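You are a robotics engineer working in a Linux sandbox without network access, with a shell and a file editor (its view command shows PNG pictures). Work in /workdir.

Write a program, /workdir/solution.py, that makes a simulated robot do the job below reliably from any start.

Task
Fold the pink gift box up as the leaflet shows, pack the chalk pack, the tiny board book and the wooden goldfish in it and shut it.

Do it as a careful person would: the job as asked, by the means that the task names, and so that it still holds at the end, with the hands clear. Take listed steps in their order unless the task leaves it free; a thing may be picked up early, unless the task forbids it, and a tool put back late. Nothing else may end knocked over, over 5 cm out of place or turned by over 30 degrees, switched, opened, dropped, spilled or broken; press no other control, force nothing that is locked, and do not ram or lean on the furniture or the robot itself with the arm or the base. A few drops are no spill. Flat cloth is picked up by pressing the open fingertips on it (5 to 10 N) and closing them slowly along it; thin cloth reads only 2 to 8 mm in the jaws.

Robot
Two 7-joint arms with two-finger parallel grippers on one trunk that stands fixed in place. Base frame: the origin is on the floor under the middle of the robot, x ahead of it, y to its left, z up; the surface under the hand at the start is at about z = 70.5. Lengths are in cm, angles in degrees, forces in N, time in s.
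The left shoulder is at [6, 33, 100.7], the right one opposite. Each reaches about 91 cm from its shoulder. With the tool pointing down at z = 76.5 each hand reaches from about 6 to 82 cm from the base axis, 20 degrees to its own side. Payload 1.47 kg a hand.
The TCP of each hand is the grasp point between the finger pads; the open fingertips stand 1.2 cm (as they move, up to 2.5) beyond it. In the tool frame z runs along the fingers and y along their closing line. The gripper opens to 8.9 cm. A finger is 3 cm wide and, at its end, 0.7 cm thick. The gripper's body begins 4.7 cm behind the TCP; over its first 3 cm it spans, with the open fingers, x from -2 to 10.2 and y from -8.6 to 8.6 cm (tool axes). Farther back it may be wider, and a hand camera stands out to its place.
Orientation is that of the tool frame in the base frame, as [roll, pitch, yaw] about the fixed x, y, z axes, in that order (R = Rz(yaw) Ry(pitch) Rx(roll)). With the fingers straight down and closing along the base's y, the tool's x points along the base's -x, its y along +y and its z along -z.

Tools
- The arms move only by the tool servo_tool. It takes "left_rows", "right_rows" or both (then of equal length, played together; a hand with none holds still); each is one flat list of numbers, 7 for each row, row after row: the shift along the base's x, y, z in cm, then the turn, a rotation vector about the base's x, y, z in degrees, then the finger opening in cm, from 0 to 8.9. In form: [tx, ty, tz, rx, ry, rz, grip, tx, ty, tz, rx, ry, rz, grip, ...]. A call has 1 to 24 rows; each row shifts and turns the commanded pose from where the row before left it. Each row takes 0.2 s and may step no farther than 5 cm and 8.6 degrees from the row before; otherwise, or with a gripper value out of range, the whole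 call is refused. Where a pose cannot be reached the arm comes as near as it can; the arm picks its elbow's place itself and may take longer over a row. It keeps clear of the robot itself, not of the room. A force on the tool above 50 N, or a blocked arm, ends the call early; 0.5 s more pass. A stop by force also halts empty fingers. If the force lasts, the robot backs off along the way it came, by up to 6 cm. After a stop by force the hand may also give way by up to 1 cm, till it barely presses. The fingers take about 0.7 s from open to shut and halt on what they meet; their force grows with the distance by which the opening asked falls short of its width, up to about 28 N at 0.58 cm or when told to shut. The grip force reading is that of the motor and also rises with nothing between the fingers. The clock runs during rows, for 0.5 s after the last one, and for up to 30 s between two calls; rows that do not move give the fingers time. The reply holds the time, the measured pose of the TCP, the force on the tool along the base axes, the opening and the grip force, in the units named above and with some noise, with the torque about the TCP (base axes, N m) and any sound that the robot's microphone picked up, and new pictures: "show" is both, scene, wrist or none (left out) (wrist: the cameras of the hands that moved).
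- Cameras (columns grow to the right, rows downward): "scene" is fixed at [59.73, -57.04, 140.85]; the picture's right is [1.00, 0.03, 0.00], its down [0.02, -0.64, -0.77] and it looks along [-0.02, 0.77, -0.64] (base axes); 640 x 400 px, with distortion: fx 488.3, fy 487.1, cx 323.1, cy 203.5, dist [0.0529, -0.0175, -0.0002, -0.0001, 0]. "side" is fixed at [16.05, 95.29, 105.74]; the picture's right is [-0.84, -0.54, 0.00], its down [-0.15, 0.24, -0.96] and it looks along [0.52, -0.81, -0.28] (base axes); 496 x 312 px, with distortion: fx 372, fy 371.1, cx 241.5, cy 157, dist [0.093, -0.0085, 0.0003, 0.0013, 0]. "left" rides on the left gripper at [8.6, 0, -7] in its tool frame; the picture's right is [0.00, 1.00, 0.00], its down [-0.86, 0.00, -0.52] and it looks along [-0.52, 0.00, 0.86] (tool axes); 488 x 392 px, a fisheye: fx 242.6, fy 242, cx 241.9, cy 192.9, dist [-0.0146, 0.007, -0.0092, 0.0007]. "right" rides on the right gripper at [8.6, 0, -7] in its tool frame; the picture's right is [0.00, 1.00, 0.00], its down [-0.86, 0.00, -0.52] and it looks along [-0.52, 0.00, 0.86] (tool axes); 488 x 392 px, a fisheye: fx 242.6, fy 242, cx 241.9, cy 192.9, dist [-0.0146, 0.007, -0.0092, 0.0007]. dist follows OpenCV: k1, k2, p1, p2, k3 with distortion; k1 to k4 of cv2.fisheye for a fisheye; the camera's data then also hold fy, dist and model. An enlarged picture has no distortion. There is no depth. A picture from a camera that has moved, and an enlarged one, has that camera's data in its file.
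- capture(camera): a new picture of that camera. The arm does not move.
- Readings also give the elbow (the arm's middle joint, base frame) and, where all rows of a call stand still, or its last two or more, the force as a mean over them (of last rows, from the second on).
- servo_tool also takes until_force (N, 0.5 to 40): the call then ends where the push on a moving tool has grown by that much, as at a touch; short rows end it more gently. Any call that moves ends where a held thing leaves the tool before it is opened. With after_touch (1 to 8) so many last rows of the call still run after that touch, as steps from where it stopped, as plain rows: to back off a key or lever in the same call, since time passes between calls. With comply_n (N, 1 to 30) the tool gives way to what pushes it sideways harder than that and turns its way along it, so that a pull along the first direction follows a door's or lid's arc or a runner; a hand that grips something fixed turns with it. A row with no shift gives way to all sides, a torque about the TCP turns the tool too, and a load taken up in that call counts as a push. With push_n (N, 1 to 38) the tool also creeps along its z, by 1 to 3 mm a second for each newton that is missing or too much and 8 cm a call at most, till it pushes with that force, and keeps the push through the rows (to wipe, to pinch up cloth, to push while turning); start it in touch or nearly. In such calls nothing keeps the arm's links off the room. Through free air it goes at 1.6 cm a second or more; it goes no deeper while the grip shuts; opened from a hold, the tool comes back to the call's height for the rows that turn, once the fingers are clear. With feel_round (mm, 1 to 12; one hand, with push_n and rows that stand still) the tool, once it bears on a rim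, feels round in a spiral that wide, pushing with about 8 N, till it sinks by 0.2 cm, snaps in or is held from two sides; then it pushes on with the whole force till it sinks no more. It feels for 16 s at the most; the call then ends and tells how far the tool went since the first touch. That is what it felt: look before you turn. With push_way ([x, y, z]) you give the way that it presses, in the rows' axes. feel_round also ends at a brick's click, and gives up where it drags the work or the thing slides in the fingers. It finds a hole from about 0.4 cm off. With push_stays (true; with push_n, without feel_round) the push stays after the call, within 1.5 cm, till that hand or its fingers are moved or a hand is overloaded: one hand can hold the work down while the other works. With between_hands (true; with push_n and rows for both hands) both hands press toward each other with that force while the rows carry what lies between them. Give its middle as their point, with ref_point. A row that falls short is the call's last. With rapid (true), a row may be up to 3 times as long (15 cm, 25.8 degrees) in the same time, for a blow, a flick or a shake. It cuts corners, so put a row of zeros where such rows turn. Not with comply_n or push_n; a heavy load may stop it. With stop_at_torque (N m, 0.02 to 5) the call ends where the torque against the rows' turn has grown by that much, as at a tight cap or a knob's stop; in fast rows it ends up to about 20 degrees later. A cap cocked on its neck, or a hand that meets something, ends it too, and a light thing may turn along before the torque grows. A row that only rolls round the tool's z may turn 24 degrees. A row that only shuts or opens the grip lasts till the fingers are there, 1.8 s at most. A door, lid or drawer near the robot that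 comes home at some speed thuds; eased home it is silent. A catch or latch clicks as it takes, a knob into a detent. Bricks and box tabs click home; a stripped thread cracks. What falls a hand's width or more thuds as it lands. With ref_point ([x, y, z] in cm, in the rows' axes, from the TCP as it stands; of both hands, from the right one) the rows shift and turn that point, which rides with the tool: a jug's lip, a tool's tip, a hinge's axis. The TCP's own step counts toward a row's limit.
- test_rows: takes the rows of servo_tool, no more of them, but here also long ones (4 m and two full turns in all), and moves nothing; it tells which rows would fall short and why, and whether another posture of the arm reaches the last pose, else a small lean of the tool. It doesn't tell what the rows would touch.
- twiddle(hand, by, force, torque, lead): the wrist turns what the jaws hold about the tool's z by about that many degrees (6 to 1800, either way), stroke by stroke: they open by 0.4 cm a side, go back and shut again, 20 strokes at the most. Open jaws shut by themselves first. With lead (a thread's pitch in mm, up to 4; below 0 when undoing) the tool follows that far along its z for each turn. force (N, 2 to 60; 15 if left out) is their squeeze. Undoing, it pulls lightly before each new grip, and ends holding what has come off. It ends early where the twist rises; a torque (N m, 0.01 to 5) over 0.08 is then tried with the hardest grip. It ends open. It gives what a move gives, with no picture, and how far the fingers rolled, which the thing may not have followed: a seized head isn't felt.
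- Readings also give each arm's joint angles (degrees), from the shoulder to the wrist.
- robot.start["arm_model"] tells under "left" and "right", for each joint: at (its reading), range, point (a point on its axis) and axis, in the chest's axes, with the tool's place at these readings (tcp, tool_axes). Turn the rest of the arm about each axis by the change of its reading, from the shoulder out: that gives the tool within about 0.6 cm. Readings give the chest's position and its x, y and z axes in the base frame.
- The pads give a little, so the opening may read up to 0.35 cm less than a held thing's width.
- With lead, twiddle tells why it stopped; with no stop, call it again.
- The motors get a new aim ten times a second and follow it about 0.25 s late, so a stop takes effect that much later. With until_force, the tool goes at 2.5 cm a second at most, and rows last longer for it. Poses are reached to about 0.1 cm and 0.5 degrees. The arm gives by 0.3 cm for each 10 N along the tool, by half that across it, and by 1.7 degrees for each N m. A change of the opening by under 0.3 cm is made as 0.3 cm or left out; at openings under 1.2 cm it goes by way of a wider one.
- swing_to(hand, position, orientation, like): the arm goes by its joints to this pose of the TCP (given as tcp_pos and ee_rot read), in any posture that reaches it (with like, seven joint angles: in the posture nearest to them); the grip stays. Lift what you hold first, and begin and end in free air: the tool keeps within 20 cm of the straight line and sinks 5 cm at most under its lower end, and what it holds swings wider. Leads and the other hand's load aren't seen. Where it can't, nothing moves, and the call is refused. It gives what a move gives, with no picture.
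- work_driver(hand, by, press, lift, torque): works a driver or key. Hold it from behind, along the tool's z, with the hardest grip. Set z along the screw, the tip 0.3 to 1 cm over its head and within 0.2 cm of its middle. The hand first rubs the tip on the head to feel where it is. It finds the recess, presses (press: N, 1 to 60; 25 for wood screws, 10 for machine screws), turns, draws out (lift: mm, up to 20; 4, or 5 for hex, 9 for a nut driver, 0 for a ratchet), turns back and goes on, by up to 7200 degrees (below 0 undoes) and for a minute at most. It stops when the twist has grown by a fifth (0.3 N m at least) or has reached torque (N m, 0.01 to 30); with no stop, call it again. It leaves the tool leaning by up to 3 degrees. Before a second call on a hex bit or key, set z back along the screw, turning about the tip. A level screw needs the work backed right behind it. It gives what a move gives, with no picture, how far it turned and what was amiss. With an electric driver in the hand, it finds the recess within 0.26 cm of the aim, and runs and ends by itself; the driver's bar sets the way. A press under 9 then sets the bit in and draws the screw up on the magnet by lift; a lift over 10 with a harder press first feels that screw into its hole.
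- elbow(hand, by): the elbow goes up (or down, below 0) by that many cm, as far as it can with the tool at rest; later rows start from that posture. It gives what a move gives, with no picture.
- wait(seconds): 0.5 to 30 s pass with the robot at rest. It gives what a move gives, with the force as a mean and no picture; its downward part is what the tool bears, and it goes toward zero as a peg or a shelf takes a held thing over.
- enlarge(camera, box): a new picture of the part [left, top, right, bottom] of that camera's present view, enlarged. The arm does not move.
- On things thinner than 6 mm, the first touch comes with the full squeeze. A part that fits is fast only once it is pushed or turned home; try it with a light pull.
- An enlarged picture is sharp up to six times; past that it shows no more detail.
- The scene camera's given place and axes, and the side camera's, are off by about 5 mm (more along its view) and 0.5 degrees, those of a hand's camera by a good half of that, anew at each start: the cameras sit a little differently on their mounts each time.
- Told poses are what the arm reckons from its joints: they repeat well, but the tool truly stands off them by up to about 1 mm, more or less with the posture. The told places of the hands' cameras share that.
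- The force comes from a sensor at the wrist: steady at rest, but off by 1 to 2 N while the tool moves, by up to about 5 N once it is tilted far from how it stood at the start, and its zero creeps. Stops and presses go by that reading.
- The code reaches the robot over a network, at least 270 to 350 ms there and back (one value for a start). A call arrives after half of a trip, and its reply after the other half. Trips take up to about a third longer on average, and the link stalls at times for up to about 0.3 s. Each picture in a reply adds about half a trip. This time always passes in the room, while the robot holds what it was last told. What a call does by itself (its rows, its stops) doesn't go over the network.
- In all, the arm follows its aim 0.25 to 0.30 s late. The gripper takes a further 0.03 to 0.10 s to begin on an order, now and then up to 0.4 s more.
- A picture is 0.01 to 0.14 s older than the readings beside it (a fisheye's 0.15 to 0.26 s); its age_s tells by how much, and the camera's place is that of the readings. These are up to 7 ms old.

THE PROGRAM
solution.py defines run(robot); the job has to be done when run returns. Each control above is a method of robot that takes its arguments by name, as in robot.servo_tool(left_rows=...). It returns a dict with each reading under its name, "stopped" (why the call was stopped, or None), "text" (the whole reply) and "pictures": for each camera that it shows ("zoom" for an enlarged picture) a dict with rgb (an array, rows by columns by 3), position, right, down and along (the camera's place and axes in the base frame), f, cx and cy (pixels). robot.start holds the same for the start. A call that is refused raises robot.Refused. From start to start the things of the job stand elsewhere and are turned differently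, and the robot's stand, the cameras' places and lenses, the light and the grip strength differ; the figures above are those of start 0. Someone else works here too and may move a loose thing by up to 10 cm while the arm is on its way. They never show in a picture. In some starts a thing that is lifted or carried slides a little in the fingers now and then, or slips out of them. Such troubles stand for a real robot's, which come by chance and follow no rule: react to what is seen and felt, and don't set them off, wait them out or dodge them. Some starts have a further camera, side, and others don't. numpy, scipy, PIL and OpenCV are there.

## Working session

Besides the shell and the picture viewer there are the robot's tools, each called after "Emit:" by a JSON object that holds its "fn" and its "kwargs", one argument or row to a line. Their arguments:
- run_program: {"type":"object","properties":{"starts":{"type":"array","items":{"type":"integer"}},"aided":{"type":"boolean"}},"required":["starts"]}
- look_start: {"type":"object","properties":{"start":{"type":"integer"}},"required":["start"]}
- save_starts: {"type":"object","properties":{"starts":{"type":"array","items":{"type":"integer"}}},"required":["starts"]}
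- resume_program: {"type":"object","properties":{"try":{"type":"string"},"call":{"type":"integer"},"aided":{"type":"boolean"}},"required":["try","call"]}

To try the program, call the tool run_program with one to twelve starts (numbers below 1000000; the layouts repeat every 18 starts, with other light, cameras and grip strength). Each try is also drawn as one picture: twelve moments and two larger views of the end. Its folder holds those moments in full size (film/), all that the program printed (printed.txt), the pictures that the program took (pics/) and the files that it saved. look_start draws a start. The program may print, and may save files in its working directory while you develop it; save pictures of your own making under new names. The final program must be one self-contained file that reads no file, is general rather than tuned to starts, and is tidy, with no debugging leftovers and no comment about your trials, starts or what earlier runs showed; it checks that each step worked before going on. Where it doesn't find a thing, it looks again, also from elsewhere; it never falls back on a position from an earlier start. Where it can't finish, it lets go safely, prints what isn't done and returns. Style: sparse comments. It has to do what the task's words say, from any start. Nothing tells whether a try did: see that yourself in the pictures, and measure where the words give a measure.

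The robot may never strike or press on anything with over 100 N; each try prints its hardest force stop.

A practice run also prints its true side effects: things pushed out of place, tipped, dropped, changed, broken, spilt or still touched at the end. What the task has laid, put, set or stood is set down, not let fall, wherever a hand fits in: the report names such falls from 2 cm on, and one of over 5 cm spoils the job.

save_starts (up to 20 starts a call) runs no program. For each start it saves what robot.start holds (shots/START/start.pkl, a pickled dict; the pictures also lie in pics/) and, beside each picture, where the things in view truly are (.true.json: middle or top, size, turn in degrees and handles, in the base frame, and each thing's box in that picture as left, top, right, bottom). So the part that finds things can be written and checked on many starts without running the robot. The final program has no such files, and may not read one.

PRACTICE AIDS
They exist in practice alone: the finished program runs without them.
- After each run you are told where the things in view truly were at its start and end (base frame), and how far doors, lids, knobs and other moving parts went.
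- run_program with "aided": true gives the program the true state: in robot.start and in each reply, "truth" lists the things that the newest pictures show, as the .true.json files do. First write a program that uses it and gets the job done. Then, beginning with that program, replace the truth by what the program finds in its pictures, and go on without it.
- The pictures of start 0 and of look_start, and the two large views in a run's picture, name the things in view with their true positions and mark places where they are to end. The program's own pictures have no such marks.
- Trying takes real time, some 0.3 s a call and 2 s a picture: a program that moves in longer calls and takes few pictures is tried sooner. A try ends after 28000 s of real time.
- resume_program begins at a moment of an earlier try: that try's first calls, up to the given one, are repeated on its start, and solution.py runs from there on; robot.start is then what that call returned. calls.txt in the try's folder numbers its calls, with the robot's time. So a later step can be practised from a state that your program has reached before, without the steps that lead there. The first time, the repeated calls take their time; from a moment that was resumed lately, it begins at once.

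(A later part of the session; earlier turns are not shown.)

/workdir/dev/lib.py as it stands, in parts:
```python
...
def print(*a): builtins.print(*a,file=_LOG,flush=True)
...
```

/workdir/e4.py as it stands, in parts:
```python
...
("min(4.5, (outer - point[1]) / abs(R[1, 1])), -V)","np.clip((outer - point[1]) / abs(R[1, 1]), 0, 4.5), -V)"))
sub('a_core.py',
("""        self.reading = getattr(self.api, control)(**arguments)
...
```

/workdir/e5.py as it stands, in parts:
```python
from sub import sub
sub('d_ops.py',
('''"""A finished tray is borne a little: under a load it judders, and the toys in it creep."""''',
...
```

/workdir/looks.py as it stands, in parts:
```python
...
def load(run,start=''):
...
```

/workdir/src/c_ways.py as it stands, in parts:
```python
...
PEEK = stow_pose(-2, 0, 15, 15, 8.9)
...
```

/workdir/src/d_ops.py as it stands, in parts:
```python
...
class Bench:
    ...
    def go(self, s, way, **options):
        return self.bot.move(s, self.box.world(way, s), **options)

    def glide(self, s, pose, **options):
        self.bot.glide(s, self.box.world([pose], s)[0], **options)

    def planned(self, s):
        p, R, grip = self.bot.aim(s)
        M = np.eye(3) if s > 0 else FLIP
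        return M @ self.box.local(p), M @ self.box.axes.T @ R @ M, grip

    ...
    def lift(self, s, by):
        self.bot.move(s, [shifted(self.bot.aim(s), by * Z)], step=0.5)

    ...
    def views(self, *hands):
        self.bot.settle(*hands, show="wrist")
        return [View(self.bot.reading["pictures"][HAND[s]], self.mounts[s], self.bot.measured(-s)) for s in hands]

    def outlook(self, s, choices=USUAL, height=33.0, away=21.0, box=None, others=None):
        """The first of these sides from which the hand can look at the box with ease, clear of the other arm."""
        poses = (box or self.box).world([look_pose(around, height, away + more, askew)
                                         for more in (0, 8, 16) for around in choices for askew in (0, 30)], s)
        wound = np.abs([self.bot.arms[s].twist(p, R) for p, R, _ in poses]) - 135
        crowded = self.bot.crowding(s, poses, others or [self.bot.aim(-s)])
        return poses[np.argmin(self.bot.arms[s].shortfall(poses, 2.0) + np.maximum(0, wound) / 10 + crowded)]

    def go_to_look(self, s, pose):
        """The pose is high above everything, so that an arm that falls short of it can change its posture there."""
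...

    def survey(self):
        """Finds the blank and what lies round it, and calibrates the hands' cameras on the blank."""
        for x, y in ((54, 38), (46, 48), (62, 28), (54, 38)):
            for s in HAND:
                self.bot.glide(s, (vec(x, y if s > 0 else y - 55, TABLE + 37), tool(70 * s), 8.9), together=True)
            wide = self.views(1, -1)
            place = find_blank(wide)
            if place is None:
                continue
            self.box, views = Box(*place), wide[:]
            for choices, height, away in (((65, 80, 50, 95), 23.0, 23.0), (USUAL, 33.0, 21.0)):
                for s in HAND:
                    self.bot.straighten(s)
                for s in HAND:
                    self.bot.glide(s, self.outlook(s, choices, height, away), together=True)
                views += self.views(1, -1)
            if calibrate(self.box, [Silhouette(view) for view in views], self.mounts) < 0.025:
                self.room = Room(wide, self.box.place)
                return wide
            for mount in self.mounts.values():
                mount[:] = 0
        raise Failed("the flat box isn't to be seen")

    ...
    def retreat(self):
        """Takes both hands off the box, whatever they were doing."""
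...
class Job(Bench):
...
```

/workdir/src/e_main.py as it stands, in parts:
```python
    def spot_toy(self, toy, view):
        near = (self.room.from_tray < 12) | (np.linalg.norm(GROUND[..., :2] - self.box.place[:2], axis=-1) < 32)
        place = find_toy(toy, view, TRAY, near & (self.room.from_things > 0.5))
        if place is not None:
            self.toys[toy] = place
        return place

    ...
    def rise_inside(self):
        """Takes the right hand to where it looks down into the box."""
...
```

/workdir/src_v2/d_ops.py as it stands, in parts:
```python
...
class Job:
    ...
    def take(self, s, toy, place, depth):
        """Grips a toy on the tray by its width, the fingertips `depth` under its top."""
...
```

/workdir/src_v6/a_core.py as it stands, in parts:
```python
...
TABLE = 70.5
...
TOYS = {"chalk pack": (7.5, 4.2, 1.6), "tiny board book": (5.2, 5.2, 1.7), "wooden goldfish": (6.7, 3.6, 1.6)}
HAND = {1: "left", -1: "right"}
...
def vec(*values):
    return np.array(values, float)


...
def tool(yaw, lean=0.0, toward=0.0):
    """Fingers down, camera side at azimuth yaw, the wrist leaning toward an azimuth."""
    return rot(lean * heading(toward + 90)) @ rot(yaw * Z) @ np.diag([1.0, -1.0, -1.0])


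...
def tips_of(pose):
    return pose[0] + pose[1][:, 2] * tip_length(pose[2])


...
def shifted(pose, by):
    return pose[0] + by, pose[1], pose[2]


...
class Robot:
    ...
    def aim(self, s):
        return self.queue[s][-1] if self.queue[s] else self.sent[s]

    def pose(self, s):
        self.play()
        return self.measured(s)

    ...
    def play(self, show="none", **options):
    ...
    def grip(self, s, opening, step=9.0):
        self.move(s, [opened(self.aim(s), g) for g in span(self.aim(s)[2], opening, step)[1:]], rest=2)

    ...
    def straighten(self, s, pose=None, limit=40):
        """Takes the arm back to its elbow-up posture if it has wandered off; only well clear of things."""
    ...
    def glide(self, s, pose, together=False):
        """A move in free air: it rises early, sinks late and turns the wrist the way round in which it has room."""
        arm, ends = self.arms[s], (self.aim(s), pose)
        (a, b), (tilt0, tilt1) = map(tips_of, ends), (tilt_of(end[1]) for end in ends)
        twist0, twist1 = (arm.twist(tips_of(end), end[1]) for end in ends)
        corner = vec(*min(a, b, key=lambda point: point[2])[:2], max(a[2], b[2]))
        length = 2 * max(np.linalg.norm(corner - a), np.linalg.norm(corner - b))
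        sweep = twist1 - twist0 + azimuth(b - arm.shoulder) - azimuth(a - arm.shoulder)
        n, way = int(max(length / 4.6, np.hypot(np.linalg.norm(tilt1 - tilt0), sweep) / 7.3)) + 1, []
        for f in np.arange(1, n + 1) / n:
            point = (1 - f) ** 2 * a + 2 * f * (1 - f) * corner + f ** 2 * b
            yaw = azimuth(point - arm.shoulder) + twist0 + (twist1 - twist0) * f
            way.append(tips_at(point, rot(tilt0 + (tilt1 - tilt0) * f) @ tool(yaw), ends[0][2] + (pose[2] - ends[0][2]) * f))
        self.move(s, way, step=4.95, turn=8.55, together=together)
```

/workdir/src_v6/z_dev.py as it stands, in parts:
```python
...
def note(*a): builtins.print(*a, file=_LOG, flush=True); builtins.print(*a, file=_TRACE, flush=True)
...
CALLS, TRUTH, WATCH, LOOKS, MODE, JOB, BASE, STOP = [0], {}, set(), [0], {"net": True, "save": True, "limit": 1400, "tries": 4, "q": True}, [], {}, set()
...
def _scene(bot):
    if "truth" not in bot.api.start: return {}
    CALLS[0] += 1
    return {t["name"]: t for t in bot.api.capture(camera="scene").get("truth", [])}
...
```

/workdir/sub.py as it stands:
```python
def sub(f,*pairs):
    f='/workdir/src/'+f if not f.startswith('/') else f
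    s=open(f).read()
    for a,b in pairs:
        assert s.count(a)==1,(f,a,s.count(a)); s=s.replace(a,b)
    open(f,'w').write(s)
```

View /workdir/v.png

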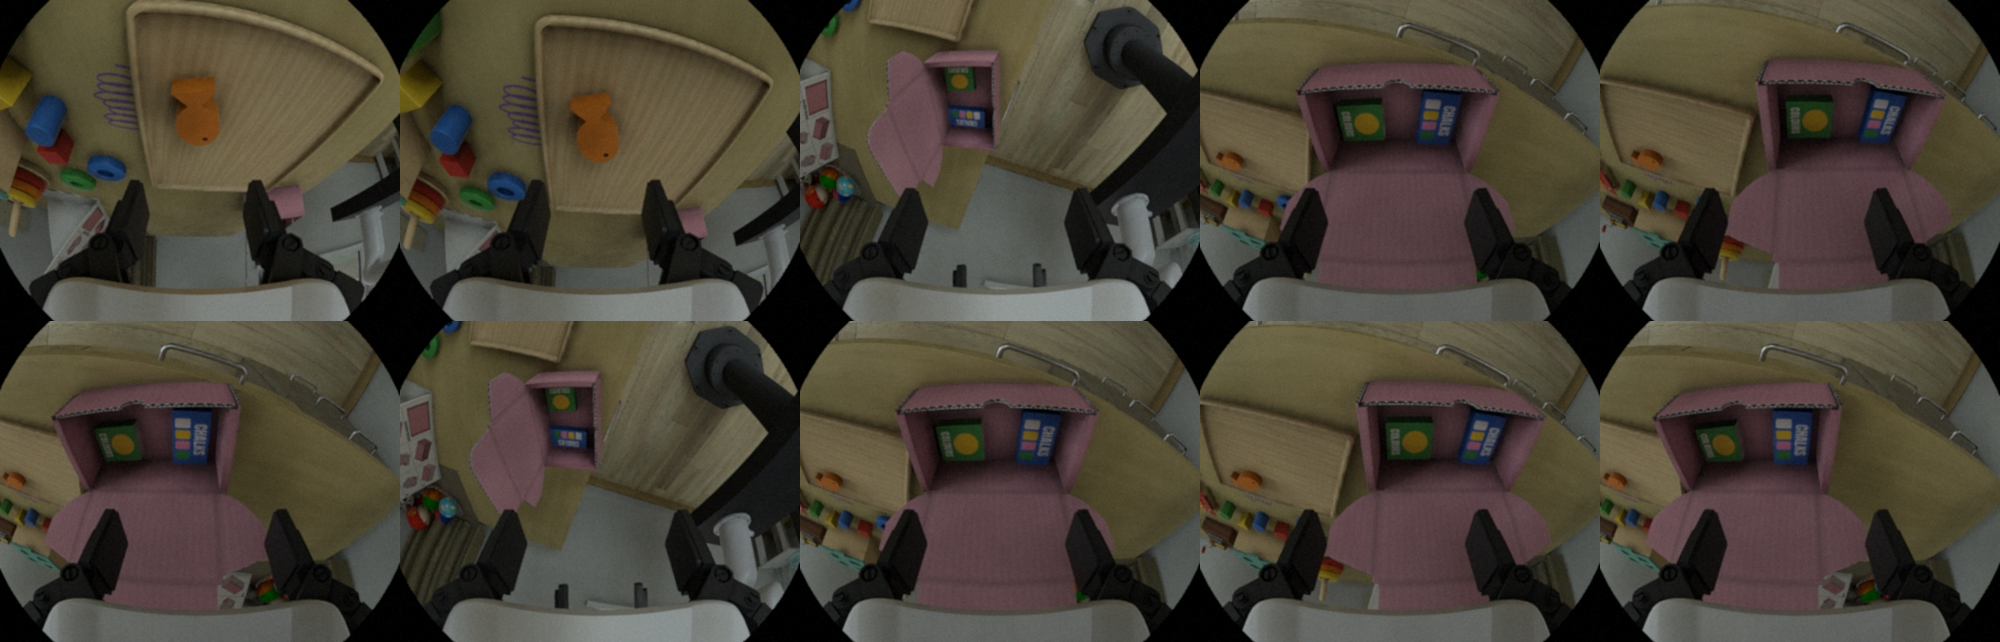

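```bash
cd /workdir && python3 - <<'E'
import json,glob,numpy as np
np.set_printoptions(precision=2,suppress=True)
for f in sorted(glob.glob('runs/080_start1013/pics/*_right.json'))[-22:]:
    j=json.load(open(f)); 
    R=np.array([j[k] for k in ('right','down','along')]).T
    C=np.array([[0,1,0],[-.86,0,-.52],[-.52,0,.86]]).T
    T=R@np.linalg.inv(C); tcp=np.array(j['position'])-T@[8.6,0,-7]
    print(f[-14:-11],tcp,'z',T[:,2],'x',T[:,0],j.get('t'))
E
grep -n "take\|stow\|toy\|elbow" runs/074_start149/trace.txt | tail -32 | cut -c1-200
```

```text
366 [55.98 19.   86.55] z [ 0.24  0.08 -0.96] x [-0.92 -0.29 -0.26] None
367 [57.86 13.66 86.53] z [ 0.25  0.08 -0.96] x [-0.91 -0.3  -0.26] None
368 [54.47 24.2  86.69] z [ 0.24  0.08 -0.96] x [-0.91 -0.3  -0.26] None
372 [ 76.24 -11.23  80.39] z [-0.    0.34 -0.94] x [-0.   -0.94 -0.34] None
378 [ 76.28 -11.16  80.46] z [ 0.    0.34 -0.93] x [-0.   -0.93 -0.34] None
384 [ 76.41 -11.15  80.49] z [-0.03  0.49 -0.86] x [ 0.05 -0.86 -0.49] None
390 [ 76.42 -11.22  80.53] z [-0.03  0.49 -0.86] x [ 0.06 -0.86 -0.49] None
397 [51.83  9.03 99.05] z [ 0.06  0.3  -0.95] x [ 0.32 -0.91 -0.26] None
400 [55.95 18.93 86.61] z [ 0.25  0.07 -0.96] x [-0.92 -0.29 -0.26] None
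401 [57.9  13.73 86.55] z [ 0.24  0.08 -0.96] x [-0.91 -0.3  -0.26] None
402 [54.49 24.08 86.54] z [ 0.24  0.08 -0.96] x [-0.92 -0.29 -0.25] None
407 [ 76.26 -10.17  81.46] z [-0.02  0.32 -0.94] x [ 0.48 -0.82 -0.29] None
409 [ 76.46 -10.64  80.61] z [-0.03  0.49 -0.86] x [ 0.05 -0.86 -0.49] None
415 [ 76.44 -10.38  80.51] z [-0.02  0.34 -0.94] x [ 0.06 -0.93 -0.34] None
422 [51.79  9.02 99.03] z [ 0.06  0.3  -0.95] x [ 0.32 -0.91 -0.26] None
425 [55.91 18.94 86.57] z [ 0.25  0.08 -0.96] x [-0.92 -0.29 -0.26] None
426 [57.91 13.71 86.55] z [ 0.25  0.08 -0.96] x [-0.92 -0.29 -0.26] None
427 [54.49 24.17 86.57] z [ 0.24  0.08 -0.96] x [-0.92 -0.29 -0.26] None
437 [51.78  9.08 99.19] z [ 0.06  0.3  -0.95] x [ 0.31 -0.91 -0.27] None
440 [55.97 19.05 86.62] z [ 0.24  0.08 -0.96] x [-0.92 -0.29 -0.25] None
441 [57.91 13.7  86.55] z [ 0.24  0.08 -0.96] x [-0.92 -0.29 -0.25] None
442 [54.47 24.13 86.61] z [ 0.24  0.08 -0.96] x [-0.92 -0.29 -0.25] None
381:     325 t938 pack/take:1530 R24 [  2.04 -29.98  13.88] F[ 1 -1 -1] w7.69 q[6,48,18,72,0,49,-62]   
382:     326 t944 pack/take:1530 R24 [  4.05 -35.1    8.22] F[ 1 -1 -1] w5.88 q[9,69,-1,41,33,69,86]   
383:     327 t945 pack/take/views:998 R2 [  4.06 -35.1    8.23] F[ 1 -1 -1] w5.88 q[9,69,-1,41,33,69,86]   
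384:  toy wooden goldfish n 327 [ 77.  -10.   90.    8.    3.5] ([76.9, -9.9, 71.9], 86)
385:     328 t947 pack/take:1540 R3 [  4.33 -34.51   4.44] F[ 1 -1 -1] w5.27 q[9,73,0,40,33,66,86]   
386:     329 t949 pack/take:1540 R6 [  4.35 -34.57   2.23] F[ 1 -1 -1] w5.31 q[9,76,0,38,33,65,85] {'until_force': 5}  
387:     330 t951 pack/take:1545 R7 [  4.41 -34.41   1.94] F[ 1 -1 -1] w2.96 q[9,76,0,38,33,65,85]   
388:     331 t954 pack/take:1530 R9 [  4.29 -34.63   8.31] F[ 1 -1  0] w6.01 q[9,69,0,40,32,69,88]   
389:     332 t956 pack/take/views:998 R2 [  4.32 -34.63   8.3 ] F[ 1 -1 -1] w6.01 q[9,69,0,40,32,69,88]   
390:  toy wooden goldfish n 332 [73.38 -6.5  90.    8.5   3.75] ([73.2, -6.2, 71.9], 86)
391:     333 t957 pack/take:1530 R3 [  2.44 -29.76   7.91] F[ 0  0 -1] w6.01 q[23,63,-11,48,21,67,101]   
392:     334 t959 pack/take/views:998 R2 [  2.44 -29.79   7.92] F[ 0 -1 -1] w6.01 q[23,63,-10,48,21,67,101]   
393:  toy wooden goldfish n 334 [73.5  -6.25 90.    7.5   3.5 ] ([73.2, -6.2, 71.9], 86)
394:     335 t961 pack/take:1540 R3 [  2.74 -29.64   3.82] F[ 0  0 -1] w5.25 q[23,67,-10,47,21,64,100]   
395:     336 t963 pack/take:1540 R6 [  2.71 -29.63   1.57] F[ 0  0 -1] w5.25 q[23,69,-10,47,21,62,100] {'until_force': 5}  
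396:     337 t966 pack/take:1545 R7 [  2.74 -29.61   1.39] F[ 0  0 -1] w3.57 q[23,69,-10,47,21,62,100]   
397:     338 t971 pack/stow:1565 R24 [  0.12 -27.82   4.55] F[ 0  0 -1] w3.57 q[19,54,5,70,-1,50,-9]   
398:     339 t976 pack/stow:1565 R20 [ -0.94 -27.01   4.29] F[ 0  0 -1] w3.57 q[7,53,26,77,-34,49,-130]   
399:     340 t977 pack/stow/views:998 L2 [-0.03 18.28 27.82] F[0 1 0] w8.88 q[-5,-7,-8,123,19,62,93]   
401:     342 t982 pack/stow:1572 R18 [0.74 0.57 7.53] F[ 0  0 -1] w3.57 q[34,68,32,45,-36,64,-145]   
402:     343 t985 pack/stow:1572 R10 [0.68 0.63 2.78] F[ 0  0 -2] w3.57 q[34,72,30,45,-37,60,-144] {'until_force': 4}  
403:     344 t987 pack/stow:1573 R4 [0.75 0.54 2.22] F[ 0 -1 -1] w3.57 q[34,73,30,45,-37,60,-144] {'until_force': 3}  
406:  toy chalk pack n 345 [57.65 24.36 24.44  7.49  4.43] ([57.3, 24.3, 71.6], 24)
407:  toy tiny board book n 345 [ 61.08  15.52 114.44   5.09   5.09] ([60.7, 15.5, 71.6], 114)
408:  toy wooden goldfish n 345 [59.34 20.49 18.43  7.27  3.87] ([59.2, 20.5, 71.6], 19)
422:     358 t1022 fold_wing/bring/take_along/stand_back/go_to_look:1015 L0 [ 5.68  3.22 15.09] F[0 1 0] w0.27 R3 [-10.22  -2.75  27.45] F[ 0 -1 -1] w8.84 q[44,20,0,92,10,52,119]   
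429:   elbow 365 fold_wing/leave:990 right 24 [ -43   79   83  128   37  -20 -117] [-24  53  41 120 -67 -33   0] 2.8s
446:     378 t1082 fold_wing/bring/take_along/stand_back/go_to_look:1015 L5 [-12.24   2.3   27.43] F[0 1 0] w8.88 q[3,-21,1,138,16,51,98] R0 [ 5.64 -3.22 15.13] F[ 1 -1 -1] w0.27   
465:     395 t1136 bend_flap/steady/bring/take_along/stand_back/go_to_look:1015 L4 [-1.82 10.99 27.85] F[0 1 0] w8.88 q[-36,-8,31,122,23,57,110] R0 [-0.45 -8.39  4.59] F[-1  0 -2] w0.97   
487:     415 t1203 shut/bring/take_along/stand_back/go_to_look:1015 L0 [-0.51  8.31  4.41] F[-2  0  4] w0.97 R3 [-7.22 -3.91 27.49] F[ 1  0 -1] w8.88 q[38,33,8,72,8,62,107]   
492:   elbow 419 shut/tuck/back_up/let_go/leave:990 left 15 [-146  -62  102  114  111   90 -119] [-170  -32  139  113   88   58 -124] 1.7s
527:   elbow 451 shut/press_lid/let_go/leave:990 right 7 [-12  38  48 117  81  25 -43] [ 11  29  20 116  92  39 -43] 1.5s
```

```bash
cd /workdir && cat > e6.py <<'E'
from sub import sub
sub('a_core.py',
("""        corner = vec(*min(a, b""","""        roll = -arm.sign * self.reading[HAND[s] + "_joint angles"][6]
        if not self.queue[s] and abs(roll) > 120 and abs(twist0 - roll) > 270:
            twist0 += 360 * np.sign(roll)
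        corner = vec(*min(a, b"""))
sub('d_ops.py',
('''    def survey(self):
''','''    def look_from(self, poses):
        with suppress(OutOfReach):
            for s in HAND:
                self.bot.glide(s, poses[s], together=True)
            self.bot.play()
        for s in HAND:
            with suppress(OutOfReach):
                self.go_to_look(s, poses[s])
            self.bot.straighten(s, poses[s])
        return self.views(1, -1)

    def survey(self):
'''),
('''            for s in HAND:
                self.bot.glide(s, (vec(x, y if s > 0 else y - 55, TABLE + 37), tool(70 * s), 8.9), together=True)
            wide = self.views(1, -1)
''','''            wide = self.look_from({s: (vec(x, y if s > 0 else y - 55, TABLE + 37), tool(70 * s), 8.9) for s in HAND})
'''),
('''                for s in HAND:
                    self.bot.straighten(s)
                for s in HAND:
                    self.bot.glide(s, self.outlook(s, choices, height, away), together=True)
                views += self.views(1, -1)
''','''                left = self.outlook(1, choices, height, away)
                views += self.look_from({1: left, -1: self.outlook(-1, choices, height, away, others=[left])})
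'''))
E
python3 e6.py; cat > dev/x32.py <<'E'
MODE["net"]=False; MODE["limit"]=1500
def do(self):
    for view in self.survey():
        for toy in TOYS: self.spot_toy(toy, view)
    toy="wooden goldfish"; self.box.place=vec(58.4,19.8,17); self.packed={"chalk pack":4.8,"tiny board book":-4}
    for k in range(3):
        try:
            self.rise_inside(); self.go(-1,[shifted(PEEK,5.5*V),shifted(PEEK,-5.5*V)]); self.bot.play()
            self.go(-1, [shifted(self.planned(-1), (20 - tips_of(self.planned(-1))[1]) * V)], step=4.0)
            g=self.take(toy); note("taken",g,self.bot.pose(-1)[2]); taken=self.bot.aim(-1)
            self.lift(-1,3); self.bot.play(); note("lifted",self.bot.pose(-1)[2], _scene(self.bot).get(toy))
            self.lift(-1,-3); self.bot.grip(-1,5.5); self.lift(-1,4); self.bot.play()
        except Failed as why:
            note("FAILED",why, self.bot.reading["text"][:900]); self.retreat()
        self.go_to_look(-1,self.outlook(-1))
Job.do=do
E
./build.sh dev/x32.py
```

```text
(no output)
```

Emit:
{"fn": "run_program", "kwargs": {
  "starts": [1013,1016],
  "aided": true
}}

```text
start 1013: the program ran to its end; ended at 194 s after 69 calls; force stops 0; side effects: none; picture: runs/082_start1013/film.png
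truly, at the start (base frame, cm): pink gift box middle [63.4, 33.1, 70.6], turned -81.0 degrees; chalk pack middle [66.7, -10.1, 71.9], turned 81.0 degrees; pink gift box inside top [63.8, 33.2, 70.8], turned -81.0 degrees; tiny board book middle [72.0, 0.3, 71.9], turned 98.0 degrees; wooden goldfish middle [75.5, -11.1, 71.9], turned 94.0 degrees; pink gift box left front ear middle [53.7, 42.6, 70.6], turned to -0.0 degrees (shut 90.0, open 0.0); pink gift box front wall middle [55.3, 31.9, 70.6], turned to 0.0 degrees (shut 90.0, open 0.0); pink gift box left outer wall middle [61.7, 44.7, 70.6], turned to -0.0 degrees (shut 90.0, open 0.0); pink gift box left wall top middle [61.2, 47.9, 70.6], turned to 0.0 degrees (shut 90.0, open 0.0); pink gift box left inner wall middle [60.7, 51.1, 70.6], turned to 0.0 degrees (shut 90.0, open 0.0); pink gift box right front ear middle [57.0, 21.1, 70.6], turned to -0.0 degrees (shut 90.0, open 0.0); pink gift box left back ear middle [69.9, 45.0, 70.6], turned to 0.0 degrees (shut 90.0, open 0.0); pink gift box back wall middle [71.7, 34.3, 70.6], turned to -0.0 degrees (shut 90.0, open 0.0); pink gift box right outer wall middle [65.2, 21.5, 70.6], turned to -0.0 degrees (shut 90.0, open 0.0); pink gift box right wall top middle [65.6, 18.3, 70.6], turned to 0.0 degrees (shut 90.0, open 0.0); pink gift box right back ear middle [73.1, 23.6, 70.6], turned to 0.0 degrees (shut 90.0, open 0.0)
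truly, at the end (base frame, cm): pink gift box middle [63.4, 33.1, 70.6], turned -81.0 degrees; chalk pack middle [66.7, -10.1, 71.9], turned 81.0 degrees; pink gift box inside top [63.8, 33.2, 70.8], turned -81.0 degrees; tiny board book middle [72.0, 0.3, 71.9], turned 98.0 degrees; wooden goldfish middle [75.2, -10.7, 71.9], turned 105.0 degrees; pink gift box front wall middle [55.3, 31.9, 70.6], turned to 0.0 degrees (shut 90.0, open 0.0); pink gift box right outer wall middle [65.2, 21.5, 70.6], turned to -0.0 degrees (shut 90.0, open 0.0); pink gift box right front ear middle [57.0, 21.1, 70.6], turned to -0.0 degrees (shut 90.0, open 0.0); pink gift box back wall middle [71.7, 34.3, 70.6], turned to -0.0 degrees (shut 90.0, open 0.0); pink gift box right wall top middle [65.6, 18.3, 70.6], turned to 0.0 degrees (shut 90.0, open 0.0); pink gift box right back ear middle [73.1, 23.6, 70.6], turned to 0.0 degrees (shut 90.0, open 0.0); pink gift box left front ear middle [53.7, 42.6, 70.6], turned to -0.0 degrees (shut 90.0, open 0.0); pink gift box left outer wall middle [61.7, 44.7, 70.6], turned to -0.0 degrees (shut 90.0, open 0.0); pink gift box right inner wall middle [66.1, 15.1, 70.6], turned to 0.0 degrees (shut 90.0, open 0.0); pink gift box left back ear middle [69.9, 45.0, 70.6], turned to 0.0 degrees (shut 90.0, open 0.0); pink gift box left wall top middle [61.2, 47.9, 70.6], turned to 0.0 degrees (shut 90.0, open 0.0)
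truly, parts that move: pink gift box left front ear turns from 90 (shut) to 0 (open) degrees: -0 at the start, -0 to -0 on the way, -0 at the end; pink gift box front wall turns from 90 (shut) to 0 (open) degrees: 0 at the start, 0 to 0 on the way, 0 at the end; pink gift box left outer wall turns from 90 (shut) to 0 (open) degrees: -0 at the start, -0 to -0 on the way, -0 at the end; pink gift box left wall top turns from 90 (shut) to 0 (open) degrees: 0 at the start, 0 to 0 on the way, 0 at the end; pink gift box left inner wall turns from 90 (shut) to 0 (open) degrees: 0 at the start, 0 to 0 on the way, 0 at the end; pink gift box right front ear turns from 90 (shut) to 0 (open) degrees: -0 at the start, -0 to -0 on the way, -0 at the end; pink gift box left back ear turns from 90 (shut) to 0 (open) degrees: 0 at the start, 0 to 0 on the way, 0 at the end; pink gift box back wall turns from 90 (shut) to 0 (open) degrees: -0 at the start, -0 to -0 on the way, -0 at the end

start 1016: the program ran to its end; ended at 160 s after 52 calls; force stops 0; side effects: none; picture: runs/082_start1016/film.png
truly, at the start (base frame, cm): pink gift box middle [57.3, 31.6, 70.6], turned -106.0 degrees; chalk pack middle [65.3, -3.4, 71.9], turned -94.0 degrees; pink gift box inside top [57.7, 31.5, 70.8], turned -106.0 degrees; tiny board book middle [60.8, -14.2, 71.9], turned -77.0 degrees; wooden goldfish middle [56.4, -3.1, 71.9], turned -81.0 degrees; pink gift box front wall middle [49.3, 33.8, 70.6], turned to 0.0 degrees (shut 90.0, open 0.0); wooden play tray middle [60.7, -9.7, 71.2], turned -89.0 degrees; pink gift box left front ear middle [52.4, 44.3, 70.6], turned to -0.0 degrees (shut 90.0, open 0.0); pink gift box right front ear middle [46.5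, 23.4, 70.6], turned to -0.0 degrees (shut 90.0, open 0.0); pink gift box left outer wall middle [60.5, 42.9, 70.6], turned to -0.0 degrees (shut 90.0, open 0.0); pink gift box right outer wall middle [54.1, 20.3, 70.6], turned to -0.0 degrees (shut 90.0, open 0.0); pink gift box back wall middle [65.3, 29.3, 70.6], turned to -0.0 degrees (shut 90.0, open 0.0); pink gift box left wall top middle [61.3, 46.0, 70.6], turned to 0.0 degrees (shut 90.0, open 0.0); pink gift box right wall top middle [53.2, 17.2, 70.6], turned to 0.0 degrees (shut 90.0, open 0.0); pink gift box left back ear middle [68.1, 39.8, 70.6], turned to 0.0 degrees (shut 90.0, open 0.0); pink gift box left inner wall middle [62.2, 49.1, 70.6], turned to 0.0 degrees (shut 90.0, open 0.0)
truly, at the end (base frame, cm): pink gift box middle [57.3, 31.6, 70.6], turned -106.0 degrees; chalk pack middle [65.3, -3.4, 71.9], turned -94.0 degrees; pink gift box inside top [57.7, 31.5, 70.8], turned -106.0 degrees; tiny board book middle [60.8, -14.2, 71.9], turned -77.0 degrees; wooden goldfish middle [57.4, -2.9, 71.9], turned -80.0 degrees; pink gift box right inner wall middle [52.4, 14.1, 70.6], turned to 0.0 degrees (shut 90.0, open 0.0); pink gift box back wall middle [65.3, 29.3, 70.6], turned to -0.0 degrees (shut 90.0, open 0.0); pink gift box right wall top middle [53.2, 17.2, 70.6], turned to 0.0 degrees (shut 90.0, open 0.0); pink gift box right outer wall middle [54.1, 20.3, 70.6], turned to -0.0 degrees (shut 90.0, open 0.0); pink gift box right back ear middle [62.2, 18.9, 70.6], turned to 0.0 degrees (shut 90.0, open 0.0); pink gift box front wall middle [49.3, 33.8, 70.6], turned to 0.0 degrees (shut 90.0, open 0.0); pink gift box left back ear middle [68.1, 39.8, 70.6], turned to 0.0 degrees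 (shut 90.0, open 0.0); pink gift box lid middle [73.1, 27.1, 70.6], turned to -0.0 degrees (shut 90.0, open 0.0); pink gift box left outer wall middle [60.5, 42.9, 70.6], turned to -0.0 degrees (shut 90.0, open 0.0); pink gift box right front ear middle [46.5, 23.4, 70.6], turned to -0.0 degrees (shut 90.0, open 0.0); pink gift box right lid wing middle [70.5, 17.7, 70.6], turned to 0.0 degrees (shut 90.0, open 0.0)
truly, parts that move: pink gift box front wall turns from 90 (shut) to 0 (open) degrees: 0 at the start, 0 to 0 on the way, 0 at the end; pink gift box left front ear turns from 90 (shut) to 0 (open) degrees: -0 at the start, -0 to -0 on the way, -0 at the end; pink gift box right front ear turns from 90 (shut) to 0 (open) degrees: -0 at the start, -0 to -0 on the way, -0 at the end; pink gift box left outer wall turns from 90 (shut) to 0 (open) degrees: -0 at the start, -0 to -0 on the way, -0 at the end; pink gift box right outer wall turns from 90 (shut) to 0 (open) degrees: -0 at the start, -0 to -0 on the way, -0 at the end; pink gift box back wall turns from 90 (shut) to 0 (open) degrees: -0 at the start, -0 to -0 on the way, -0 at the end; pink gift box left wall top turns from 90 (shut) to 0 (open) degrees: 0 at the start, 0 to 0 on the way, 0 at the end; pink gift box right wall top turns from 90 (shut) to 0 (open) degrees: 0 at the start, 0 to 0 on the way, 0 at the end
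```

```bash
cd /workdir; head -12 runs/081_start1016/trace.txt | cut -c1-200; cat runs/081_start1013/trace.txt | cut -c1-260
```

```text
head: cannot open 'runs/081_start1016/trace.txt' for reading: No such file or directory
cat: runs/081_start1013/trace.txt: No such file or directory
```

```bash
cd /workdir; ls runs | tail -5; cat runs/082_start1013/log.txt | tail -80; echo; tail -60 runs/082_start1013/trace.txt; cat dev/x32.py
```

```text
080_start1013
080_start1016
080_start1018
082_start1013
082_start1016
   swing 2 survey/look_from:1050 left [ 62  -1 -63   0   1   0  -1]
   swing 6 survey/look_from:1050 left [ 26  -8 -44   0  31   0 -16]
calibrate 0.000 [63.27 32.97  8.5 ] err [-0.13 -0.13 -0.06] [-0.12  0.07 -0.36  0.42 -0.15 -0.25] [ 0.16  0.38  0.26 -0.1   0.11 -0.03] 2.8s []
survey edge 51.0 tray [71.75 -4.   87.    0.65] things cm2 355.3125
  toy wooden goldfish n 4 [ 75.12 -11.25  90.     7.     3.75] ([75.5, -11.1, 71.9], 94)
taken (10, np.float64(0.7021629157329115)) 3.59
lifted 3.59 {'name': 'wooden goldfish', 'centre': [75.5, -11.1, 74.9], 'size': [6.7, 3.6, 1.6], 'yaw': 94.0, 'tilt': 0, 'foot_top_z': [74.1, 75.7]}
   ! 40 take:1580 ['right hand out of reach, approached as far as the arm can: row 1 (row 1: the arm is stretched; short by 1.3 cm and 2.0 degrees)']
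FAILED the right hand can't reach t: 117.8
left_tcp_pos: [60.82, 30.19, 99.49]
left_ee_rot: [-179.9, 17.9, 76.9]
left_wrist_force: [0.6, 0.0, 0.2]
left_moment: [-0.01, 0.07, -0.03]
left_grip_width: 8.89
left_gripper_force: 0.2
left_joint angles: [-4.2, 18.4, 0.0, 89.3, 17.4, 78.4, 68.3]
left_elbow: [20.2, 33.98, 126.8]
right_tcp_pos: [75.48, -11.21, 80.37]
right_ee_rot: [-179.7, 9.9, -78.7]
right_wrist_force: [-0.3, 0.0, -0.1]
right_moment: [0.02, -0.04, -0.01]
right_grip_width: 5.73
right_gripper_force: 0.1
right_joint angles: [11.4, 78.2, 16.9, 20.3, -6.8, 81.1, 94.5]
right_elbow: [34.79, -25.6, 101.8]
right hand out of reach, approached as far as the arm can: row 1 (row 1: the arm is stretched; short by 1.3 cm and 2.0 degrees)
right joints allow a turn about the tool's z of: [80.0, -270.0]
chest position: [0.01, -0.02, 100.69]
chest axes: [[1.0, 0.0, 0.0], [0.0, 1.0, 0.0], [0.0, 0.0, 1.0]]
   ! 42 retreat/back_off/leave:1008 ['right hand out of reach, approached as far as the arm can: row 6 (row 6: the arm is stretched; short by 2.0 cm and 0.0 degrees)']
   ! 43 retreat/back_off/leave:1008 ['right hand out of reach, approached as far as the arm can: row 2 (row 2: the arm is stretched; short by 1.2 cm and 0.0 degrees)']
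   ! 48 take:1570 ['right hand out of reach, approached as far as the arm can: row 20 (row 20: the arm is stretched; short by 1.1 cm and 6.0 degrees)']
   ! 50 take:1570 ['right hand out of reach, approached as far as the arm can: row 23 (row 23: the arm is stretched; short by 0.3 cm and 7.0 degrees)']
   ! 51 take:1570 ['right hand out of reach, approached as far as the arm can: row 2 (row 2: the arm is stretched; short by 0.2 cm and 4.0 degrees)']
   ! 53 take:1570 ['right hand out of reach, approached as far as the arm can: row 2 (row 2: the arm is stretched; short by 0.4 cm and 7.0 degrees)']
   ! 55 take:1570 ['right hand out of reach, approached as far as the arm can: row 2 (row 2: the arm is stretched; short by 0.3 cm and 6.0 degrees)']
   ! 59 take:1580 ['right hand out of reach, approached as far as the arm can: row 6 (row 6: the arm is stretched; short by 0.5 cm and 0.0 degrees)']
   ! 61 take:1570 ['right hand out of reach, approached as far as the arm can: row 9 (row 9: the arm is stretched; short by 0.8 cm and 0.0 degrees)']
taken (10, np.float64(0.7021629157329115)) 3.59
lifted 3.59 {'name': 'wooden goldfish', 'centre': [75.3, -10.7, 74.8], 'size': [6.7, 3.6, 1.6], 'yaw': 105.0, 'tilt': 0, 'foot_top_z': [74.0, 75.6]}
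END n 69 t 194.3

left_joint angles: [-4.2, 18.4, 0.0, 89.3, 17.4, 78.4, 68.3]
left_elbow: [20.2, 33.98, 126.8]
right_tcp_pos: [75.48, -11.21, 80.37]
right_ee_rot: [-179.7, 9.9, -78.7]
right_wrist_force: [-0.3, 0.0, -0.1]
right_moment: [0.02, -0.04, -0.01]
right_grip_width: 5.73
right_gripper_force: 0.1
right_joint angles: [11.4, 78.2, 16.9, 20.3, -6.8, 81.1, 94.5]
right_elbow: [34.79, -25.6, 101.8]
right hand out of reach, approached as far as the arm can: row 1 (row 1: the arm is stretched; short by 1.3 cm and 2.0 degrees)
right joints allow a turn about the tool's z of: [80.0, -270.0]
chest position: [0.01, -0.02, 100.69]
chest axes: [[1.0, 0.0, 0.0], [0.0, 1.0, 0.0], [0.0, 0.0, 1.0]]
     41 t119 retreat/back_off:1195 L2 [ 5.16  8.91 27.83] F[0 0 0] w8.89 q[-4,18,0,89,17,78,68]   
   ! 42 retreat/back_off/leave:1008 ['right hand out of reach, approached as far as the arm can: row 6 (row 6: the arm is stretched; short by 2.0 cm and 0.0 degrees)']
     42 t122 retreat/back_off/leave:1008 R10 [  7.05 -35.08  12.37] F[0 0 0] w8.19 q[11,72,14,25,-3,82,94]   
   ! 43 retreat/back_off/leave:1008 ['right hand out of reach, approached as far as the arm can: row 2 (row 2: the arm is stretched; short by 1.2 cm and 0.0 degrees)']
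     43 t123 retreat/back_off/leave:1008 R5 [  6.89 -35.04  14.75] F[0 0 0] w8.19 q[11,70,13,24,-2,84,94]   
     44 t127 go_to_look:1033 R14 [-9.46 -7.83 27.22] F[0 0 0] w8.81 q[23,19,20,95,5,53,111]   
     45 t132 - R24 [ -3.08 -13.12  22.31] F[0 0 0] w8.81 q[5,34,40,87,-26,54,-45]   
     46 t139 - R24 [-1.93  2.67 14.85] F[0 0 0] w8.81 q[28,60,45,58,-52,66,-127]   
     47 t140 - R1 [-1.74  5.06 14.88] F[ 1 -1  0] w8.81 q[34,64,44,49,-52,69,-128]   
   ! 48 take:1570 ['right hand out of reach, approached as far as the arm can: row 20 (row 20: the arm is stretched; short by 1.1 cm and 6.0 degrees)']
     48 t147 take:1570 R20 [  7.31 -34.17   8.64] F[0 0 0] w6.16 q[28,79,-39,21,29,83,-98]   
     49 t148 take/views:1016 R2 [  7.32 -34.15   8.67] F[0 0 0] w6.16 q[28,79,-39,21,29,83,-98]   
  toy wooden goldfish n 49 [ 75.44 -10.64 104.04   7.15   3.46] ([75.5, -10.7, 71.9], 104)
   ! 50 take:1570 ['right hand out of reach, approached as far as the arm can: row 23 (row 23: the arm is stretched; short by 0.3 cm and 7.0 degrees)']
     50 t154 take:1570 R24 [  7.1  -34.12   8.13] F[0 0 0] w6.16 q[18,77,-16,21,22,82,53]   
   ! 51 take:1570 ['right hand out of reach, approached as far as the arm can: row 2 (row 2: the arm is stretched; short by 0.2 cm and 4.0 degrees)']
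     51 t155 take:1570 R5 [  7.08 -34.09   8.15] F[0 0 0] w6.16 q[18,76,-12,24,19,81,63]   
     52 t157 take/views:1016 R2 [  7.05 -34.07   8.1 ] F[0 0 0] w6.16 q[18,76,-12,24,19,81,63]   
  toy wooden goldfish n 52 [ 75.45 -10.72 108.43   7.19   3.56] ([75.5, -10.7, 71.9], 104)
   ! 53 take:1570 ['right hand out of reach, approached as far as the arm can: row 2 (row 2: the arm is stretched; short by 0.4 cm and 7.0 degrees)']
     53 t158 take:1570 R3 [  7.03 -34.12   8.08] F[-1  0  0] w6.16 q[15,75,-2,26,11,80,71]   
     54 t160 take/views:1016 R2 [  7.02 -34.11   8.06] F[0 0 0] w6.16 q[15,75,-2,26,11,80,71]   
  toy wooden goldfish n 54 [ 75.46 -10.73 104.04   7.22   3.58] ([75.5, -10.7, 71.9], 104)
   ! 55 take:1570 ['right hand out of reach, approached as far as the arm can: row 2 (row 2: the arm is stretched; short by 0.3 cm and 6.0 degrees)']
     55 t161 take:1570 R3 [  7.04 -34.25   7.98] F[0 0 0] w6.16 q[15,79,0,17,9,83,78]   
   elbow 56 take:1570 right 7 [15 79  0 17  9 83 78] [15 78 -3 20 12 82 77] 1.7s
     56 t163 take:1570 L0 [ 5.16  8.91 27.82] F[0 0 0] w8.89 R0 [  7.06 -34.26   8.02] F[0 0 0] w6.16   
     57 t164 take/views:1016 R2 [  7.06 -34.25   8.02] F[0 0 0] w6.16 q[15,78,-3,20,12,82,77]   
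  toy wooden goldfish n 57 [ 75.44 -10.76 104.04   7.28   3.52] ([75.5, -10.7, 71.9], 104)
     58 t166 take:1580 R3 [  7.11 -34.24   3.9 ] F[0 0 0] w5.19 q[14,83,0,17,10,80,89]   
   ! 59 take:1580 ['right hand out of reach, approached as far as the arm can: row 6 (row 6: the arm is stretched; short by 0.5 cm and 0.0 degrees)']
     59 t168 take:1580 R6 [  7.12 -34.28   2.04] F[0 0 0] w5.19 q[14,82,5,21,6,76,89] {'until_force': 5}  
     60 t171 take:1585 R7 [  7.22 -34.27   2.09] F[0 0 3] w3.08 q[14,82,4,21,6,76,89]   
   ! 61 take:1570 ['right hand out of reach, approached as far as the arm can: row 9 (row 9: the arm is stretched; short by 0.8 cm and 0.0 degrees)']
     61 t174 take:1570 R9 [  7.05 -34.29   7.06] F[0 0 0] w5.97 q[12,76,10,25,1,79,91]   
     62 t176 take/views:1016 R2 [  7.07 -34.28   7.08] F[0 0 0] w5.97 q[12,76,9,25,1,79,91]   
  toy wooden goldfish n 62 [ 75.38 -10.78 104.04   7.4    3.52] ([75.3, -10.7, 71.9], 104)
     63 t178 take:1580 R3 [  7.07 -34.2    3.84] F[0 0 0] w5.23 q[12,79,10,24,0,77,90]   
     64 t180 take:1580 R6 [  7.08 -34.26   1.68] F[0 0 0] w5.23 q[12,84,11,20,-1,77,90] {'until_force': 5}  
     65 t184 take:1585 R7 [  7.09 -34.21   1.49] F[0 0 0] w3.59 q[12,84,11,20,-1,77,90]   
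taken (10, np.float64(0.7021629157329115)) 3.59
     66 t186 - R6 [  7.19 -34.18   4.42] F[0 0 0] w3.59 q[12,80,12,22,-2,78,90]   
lifted 3.59 {'name': 'wooden goldfish', 'centre': [75.3, -10.7, 74.8], 'size': [6.7, 3.6, 1.6], 'yaw': 105.0, 'tilt': 0, 'foot_top_z': [74.0, 75.6]}
     68 t191 - R17 [  7.06 -34.25   5.66] F[0 0 0] w5.50 q[12,78,11,24,-1,78,90]   
     69 t194 go_to_look:1033 R14 [-9.42 -7.77 27.46] F[0 0 0] w8.89 q[23,19,19,95,6,53,110]   
END n 69 t 194.3
MODE["net"]=False; MODE["limit"]=1500
def do(self):
    for view in self.survey():
        for toy in TOYS: self.spot_toy(toy, view)
    toy="wooden goldfish"; self.box.place=vec(58.4,19.8,17); self.packed={"chalk pack":4.8,"tiny board book":-4}
    for k in range(3):
        try:
            self.rise_inside(); self.go(-1,[shifted(PEEK,5.5*V),shifted(PEEK,-5.5*V)]); self.bot.play()
            self.go(-1, [shifted(self.planned(-1), (20 - tips_of(self.planned(-1))[1]) * V)], step=4.0)
            g=self.take(toy); note("taken",g,self.bot.pose(-1)[2]); taken=self.bot.aim(-1)
            self.lift(-1,3); self.bot.play(); note("lifted",self.bot.pose(-1)[2], _scene(self.bot).get(toy))
            self.lift(-1,-3); self.bot.grip(-1,5.5); self.lift(-1,4); self.bot.play()
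        except Failed as why:
            note("FAILED",why, self.bot.reading["text"][:900]); self.retreat()
        self.go_to_look(-1,self.outlook(-1))
Job.do=do
```

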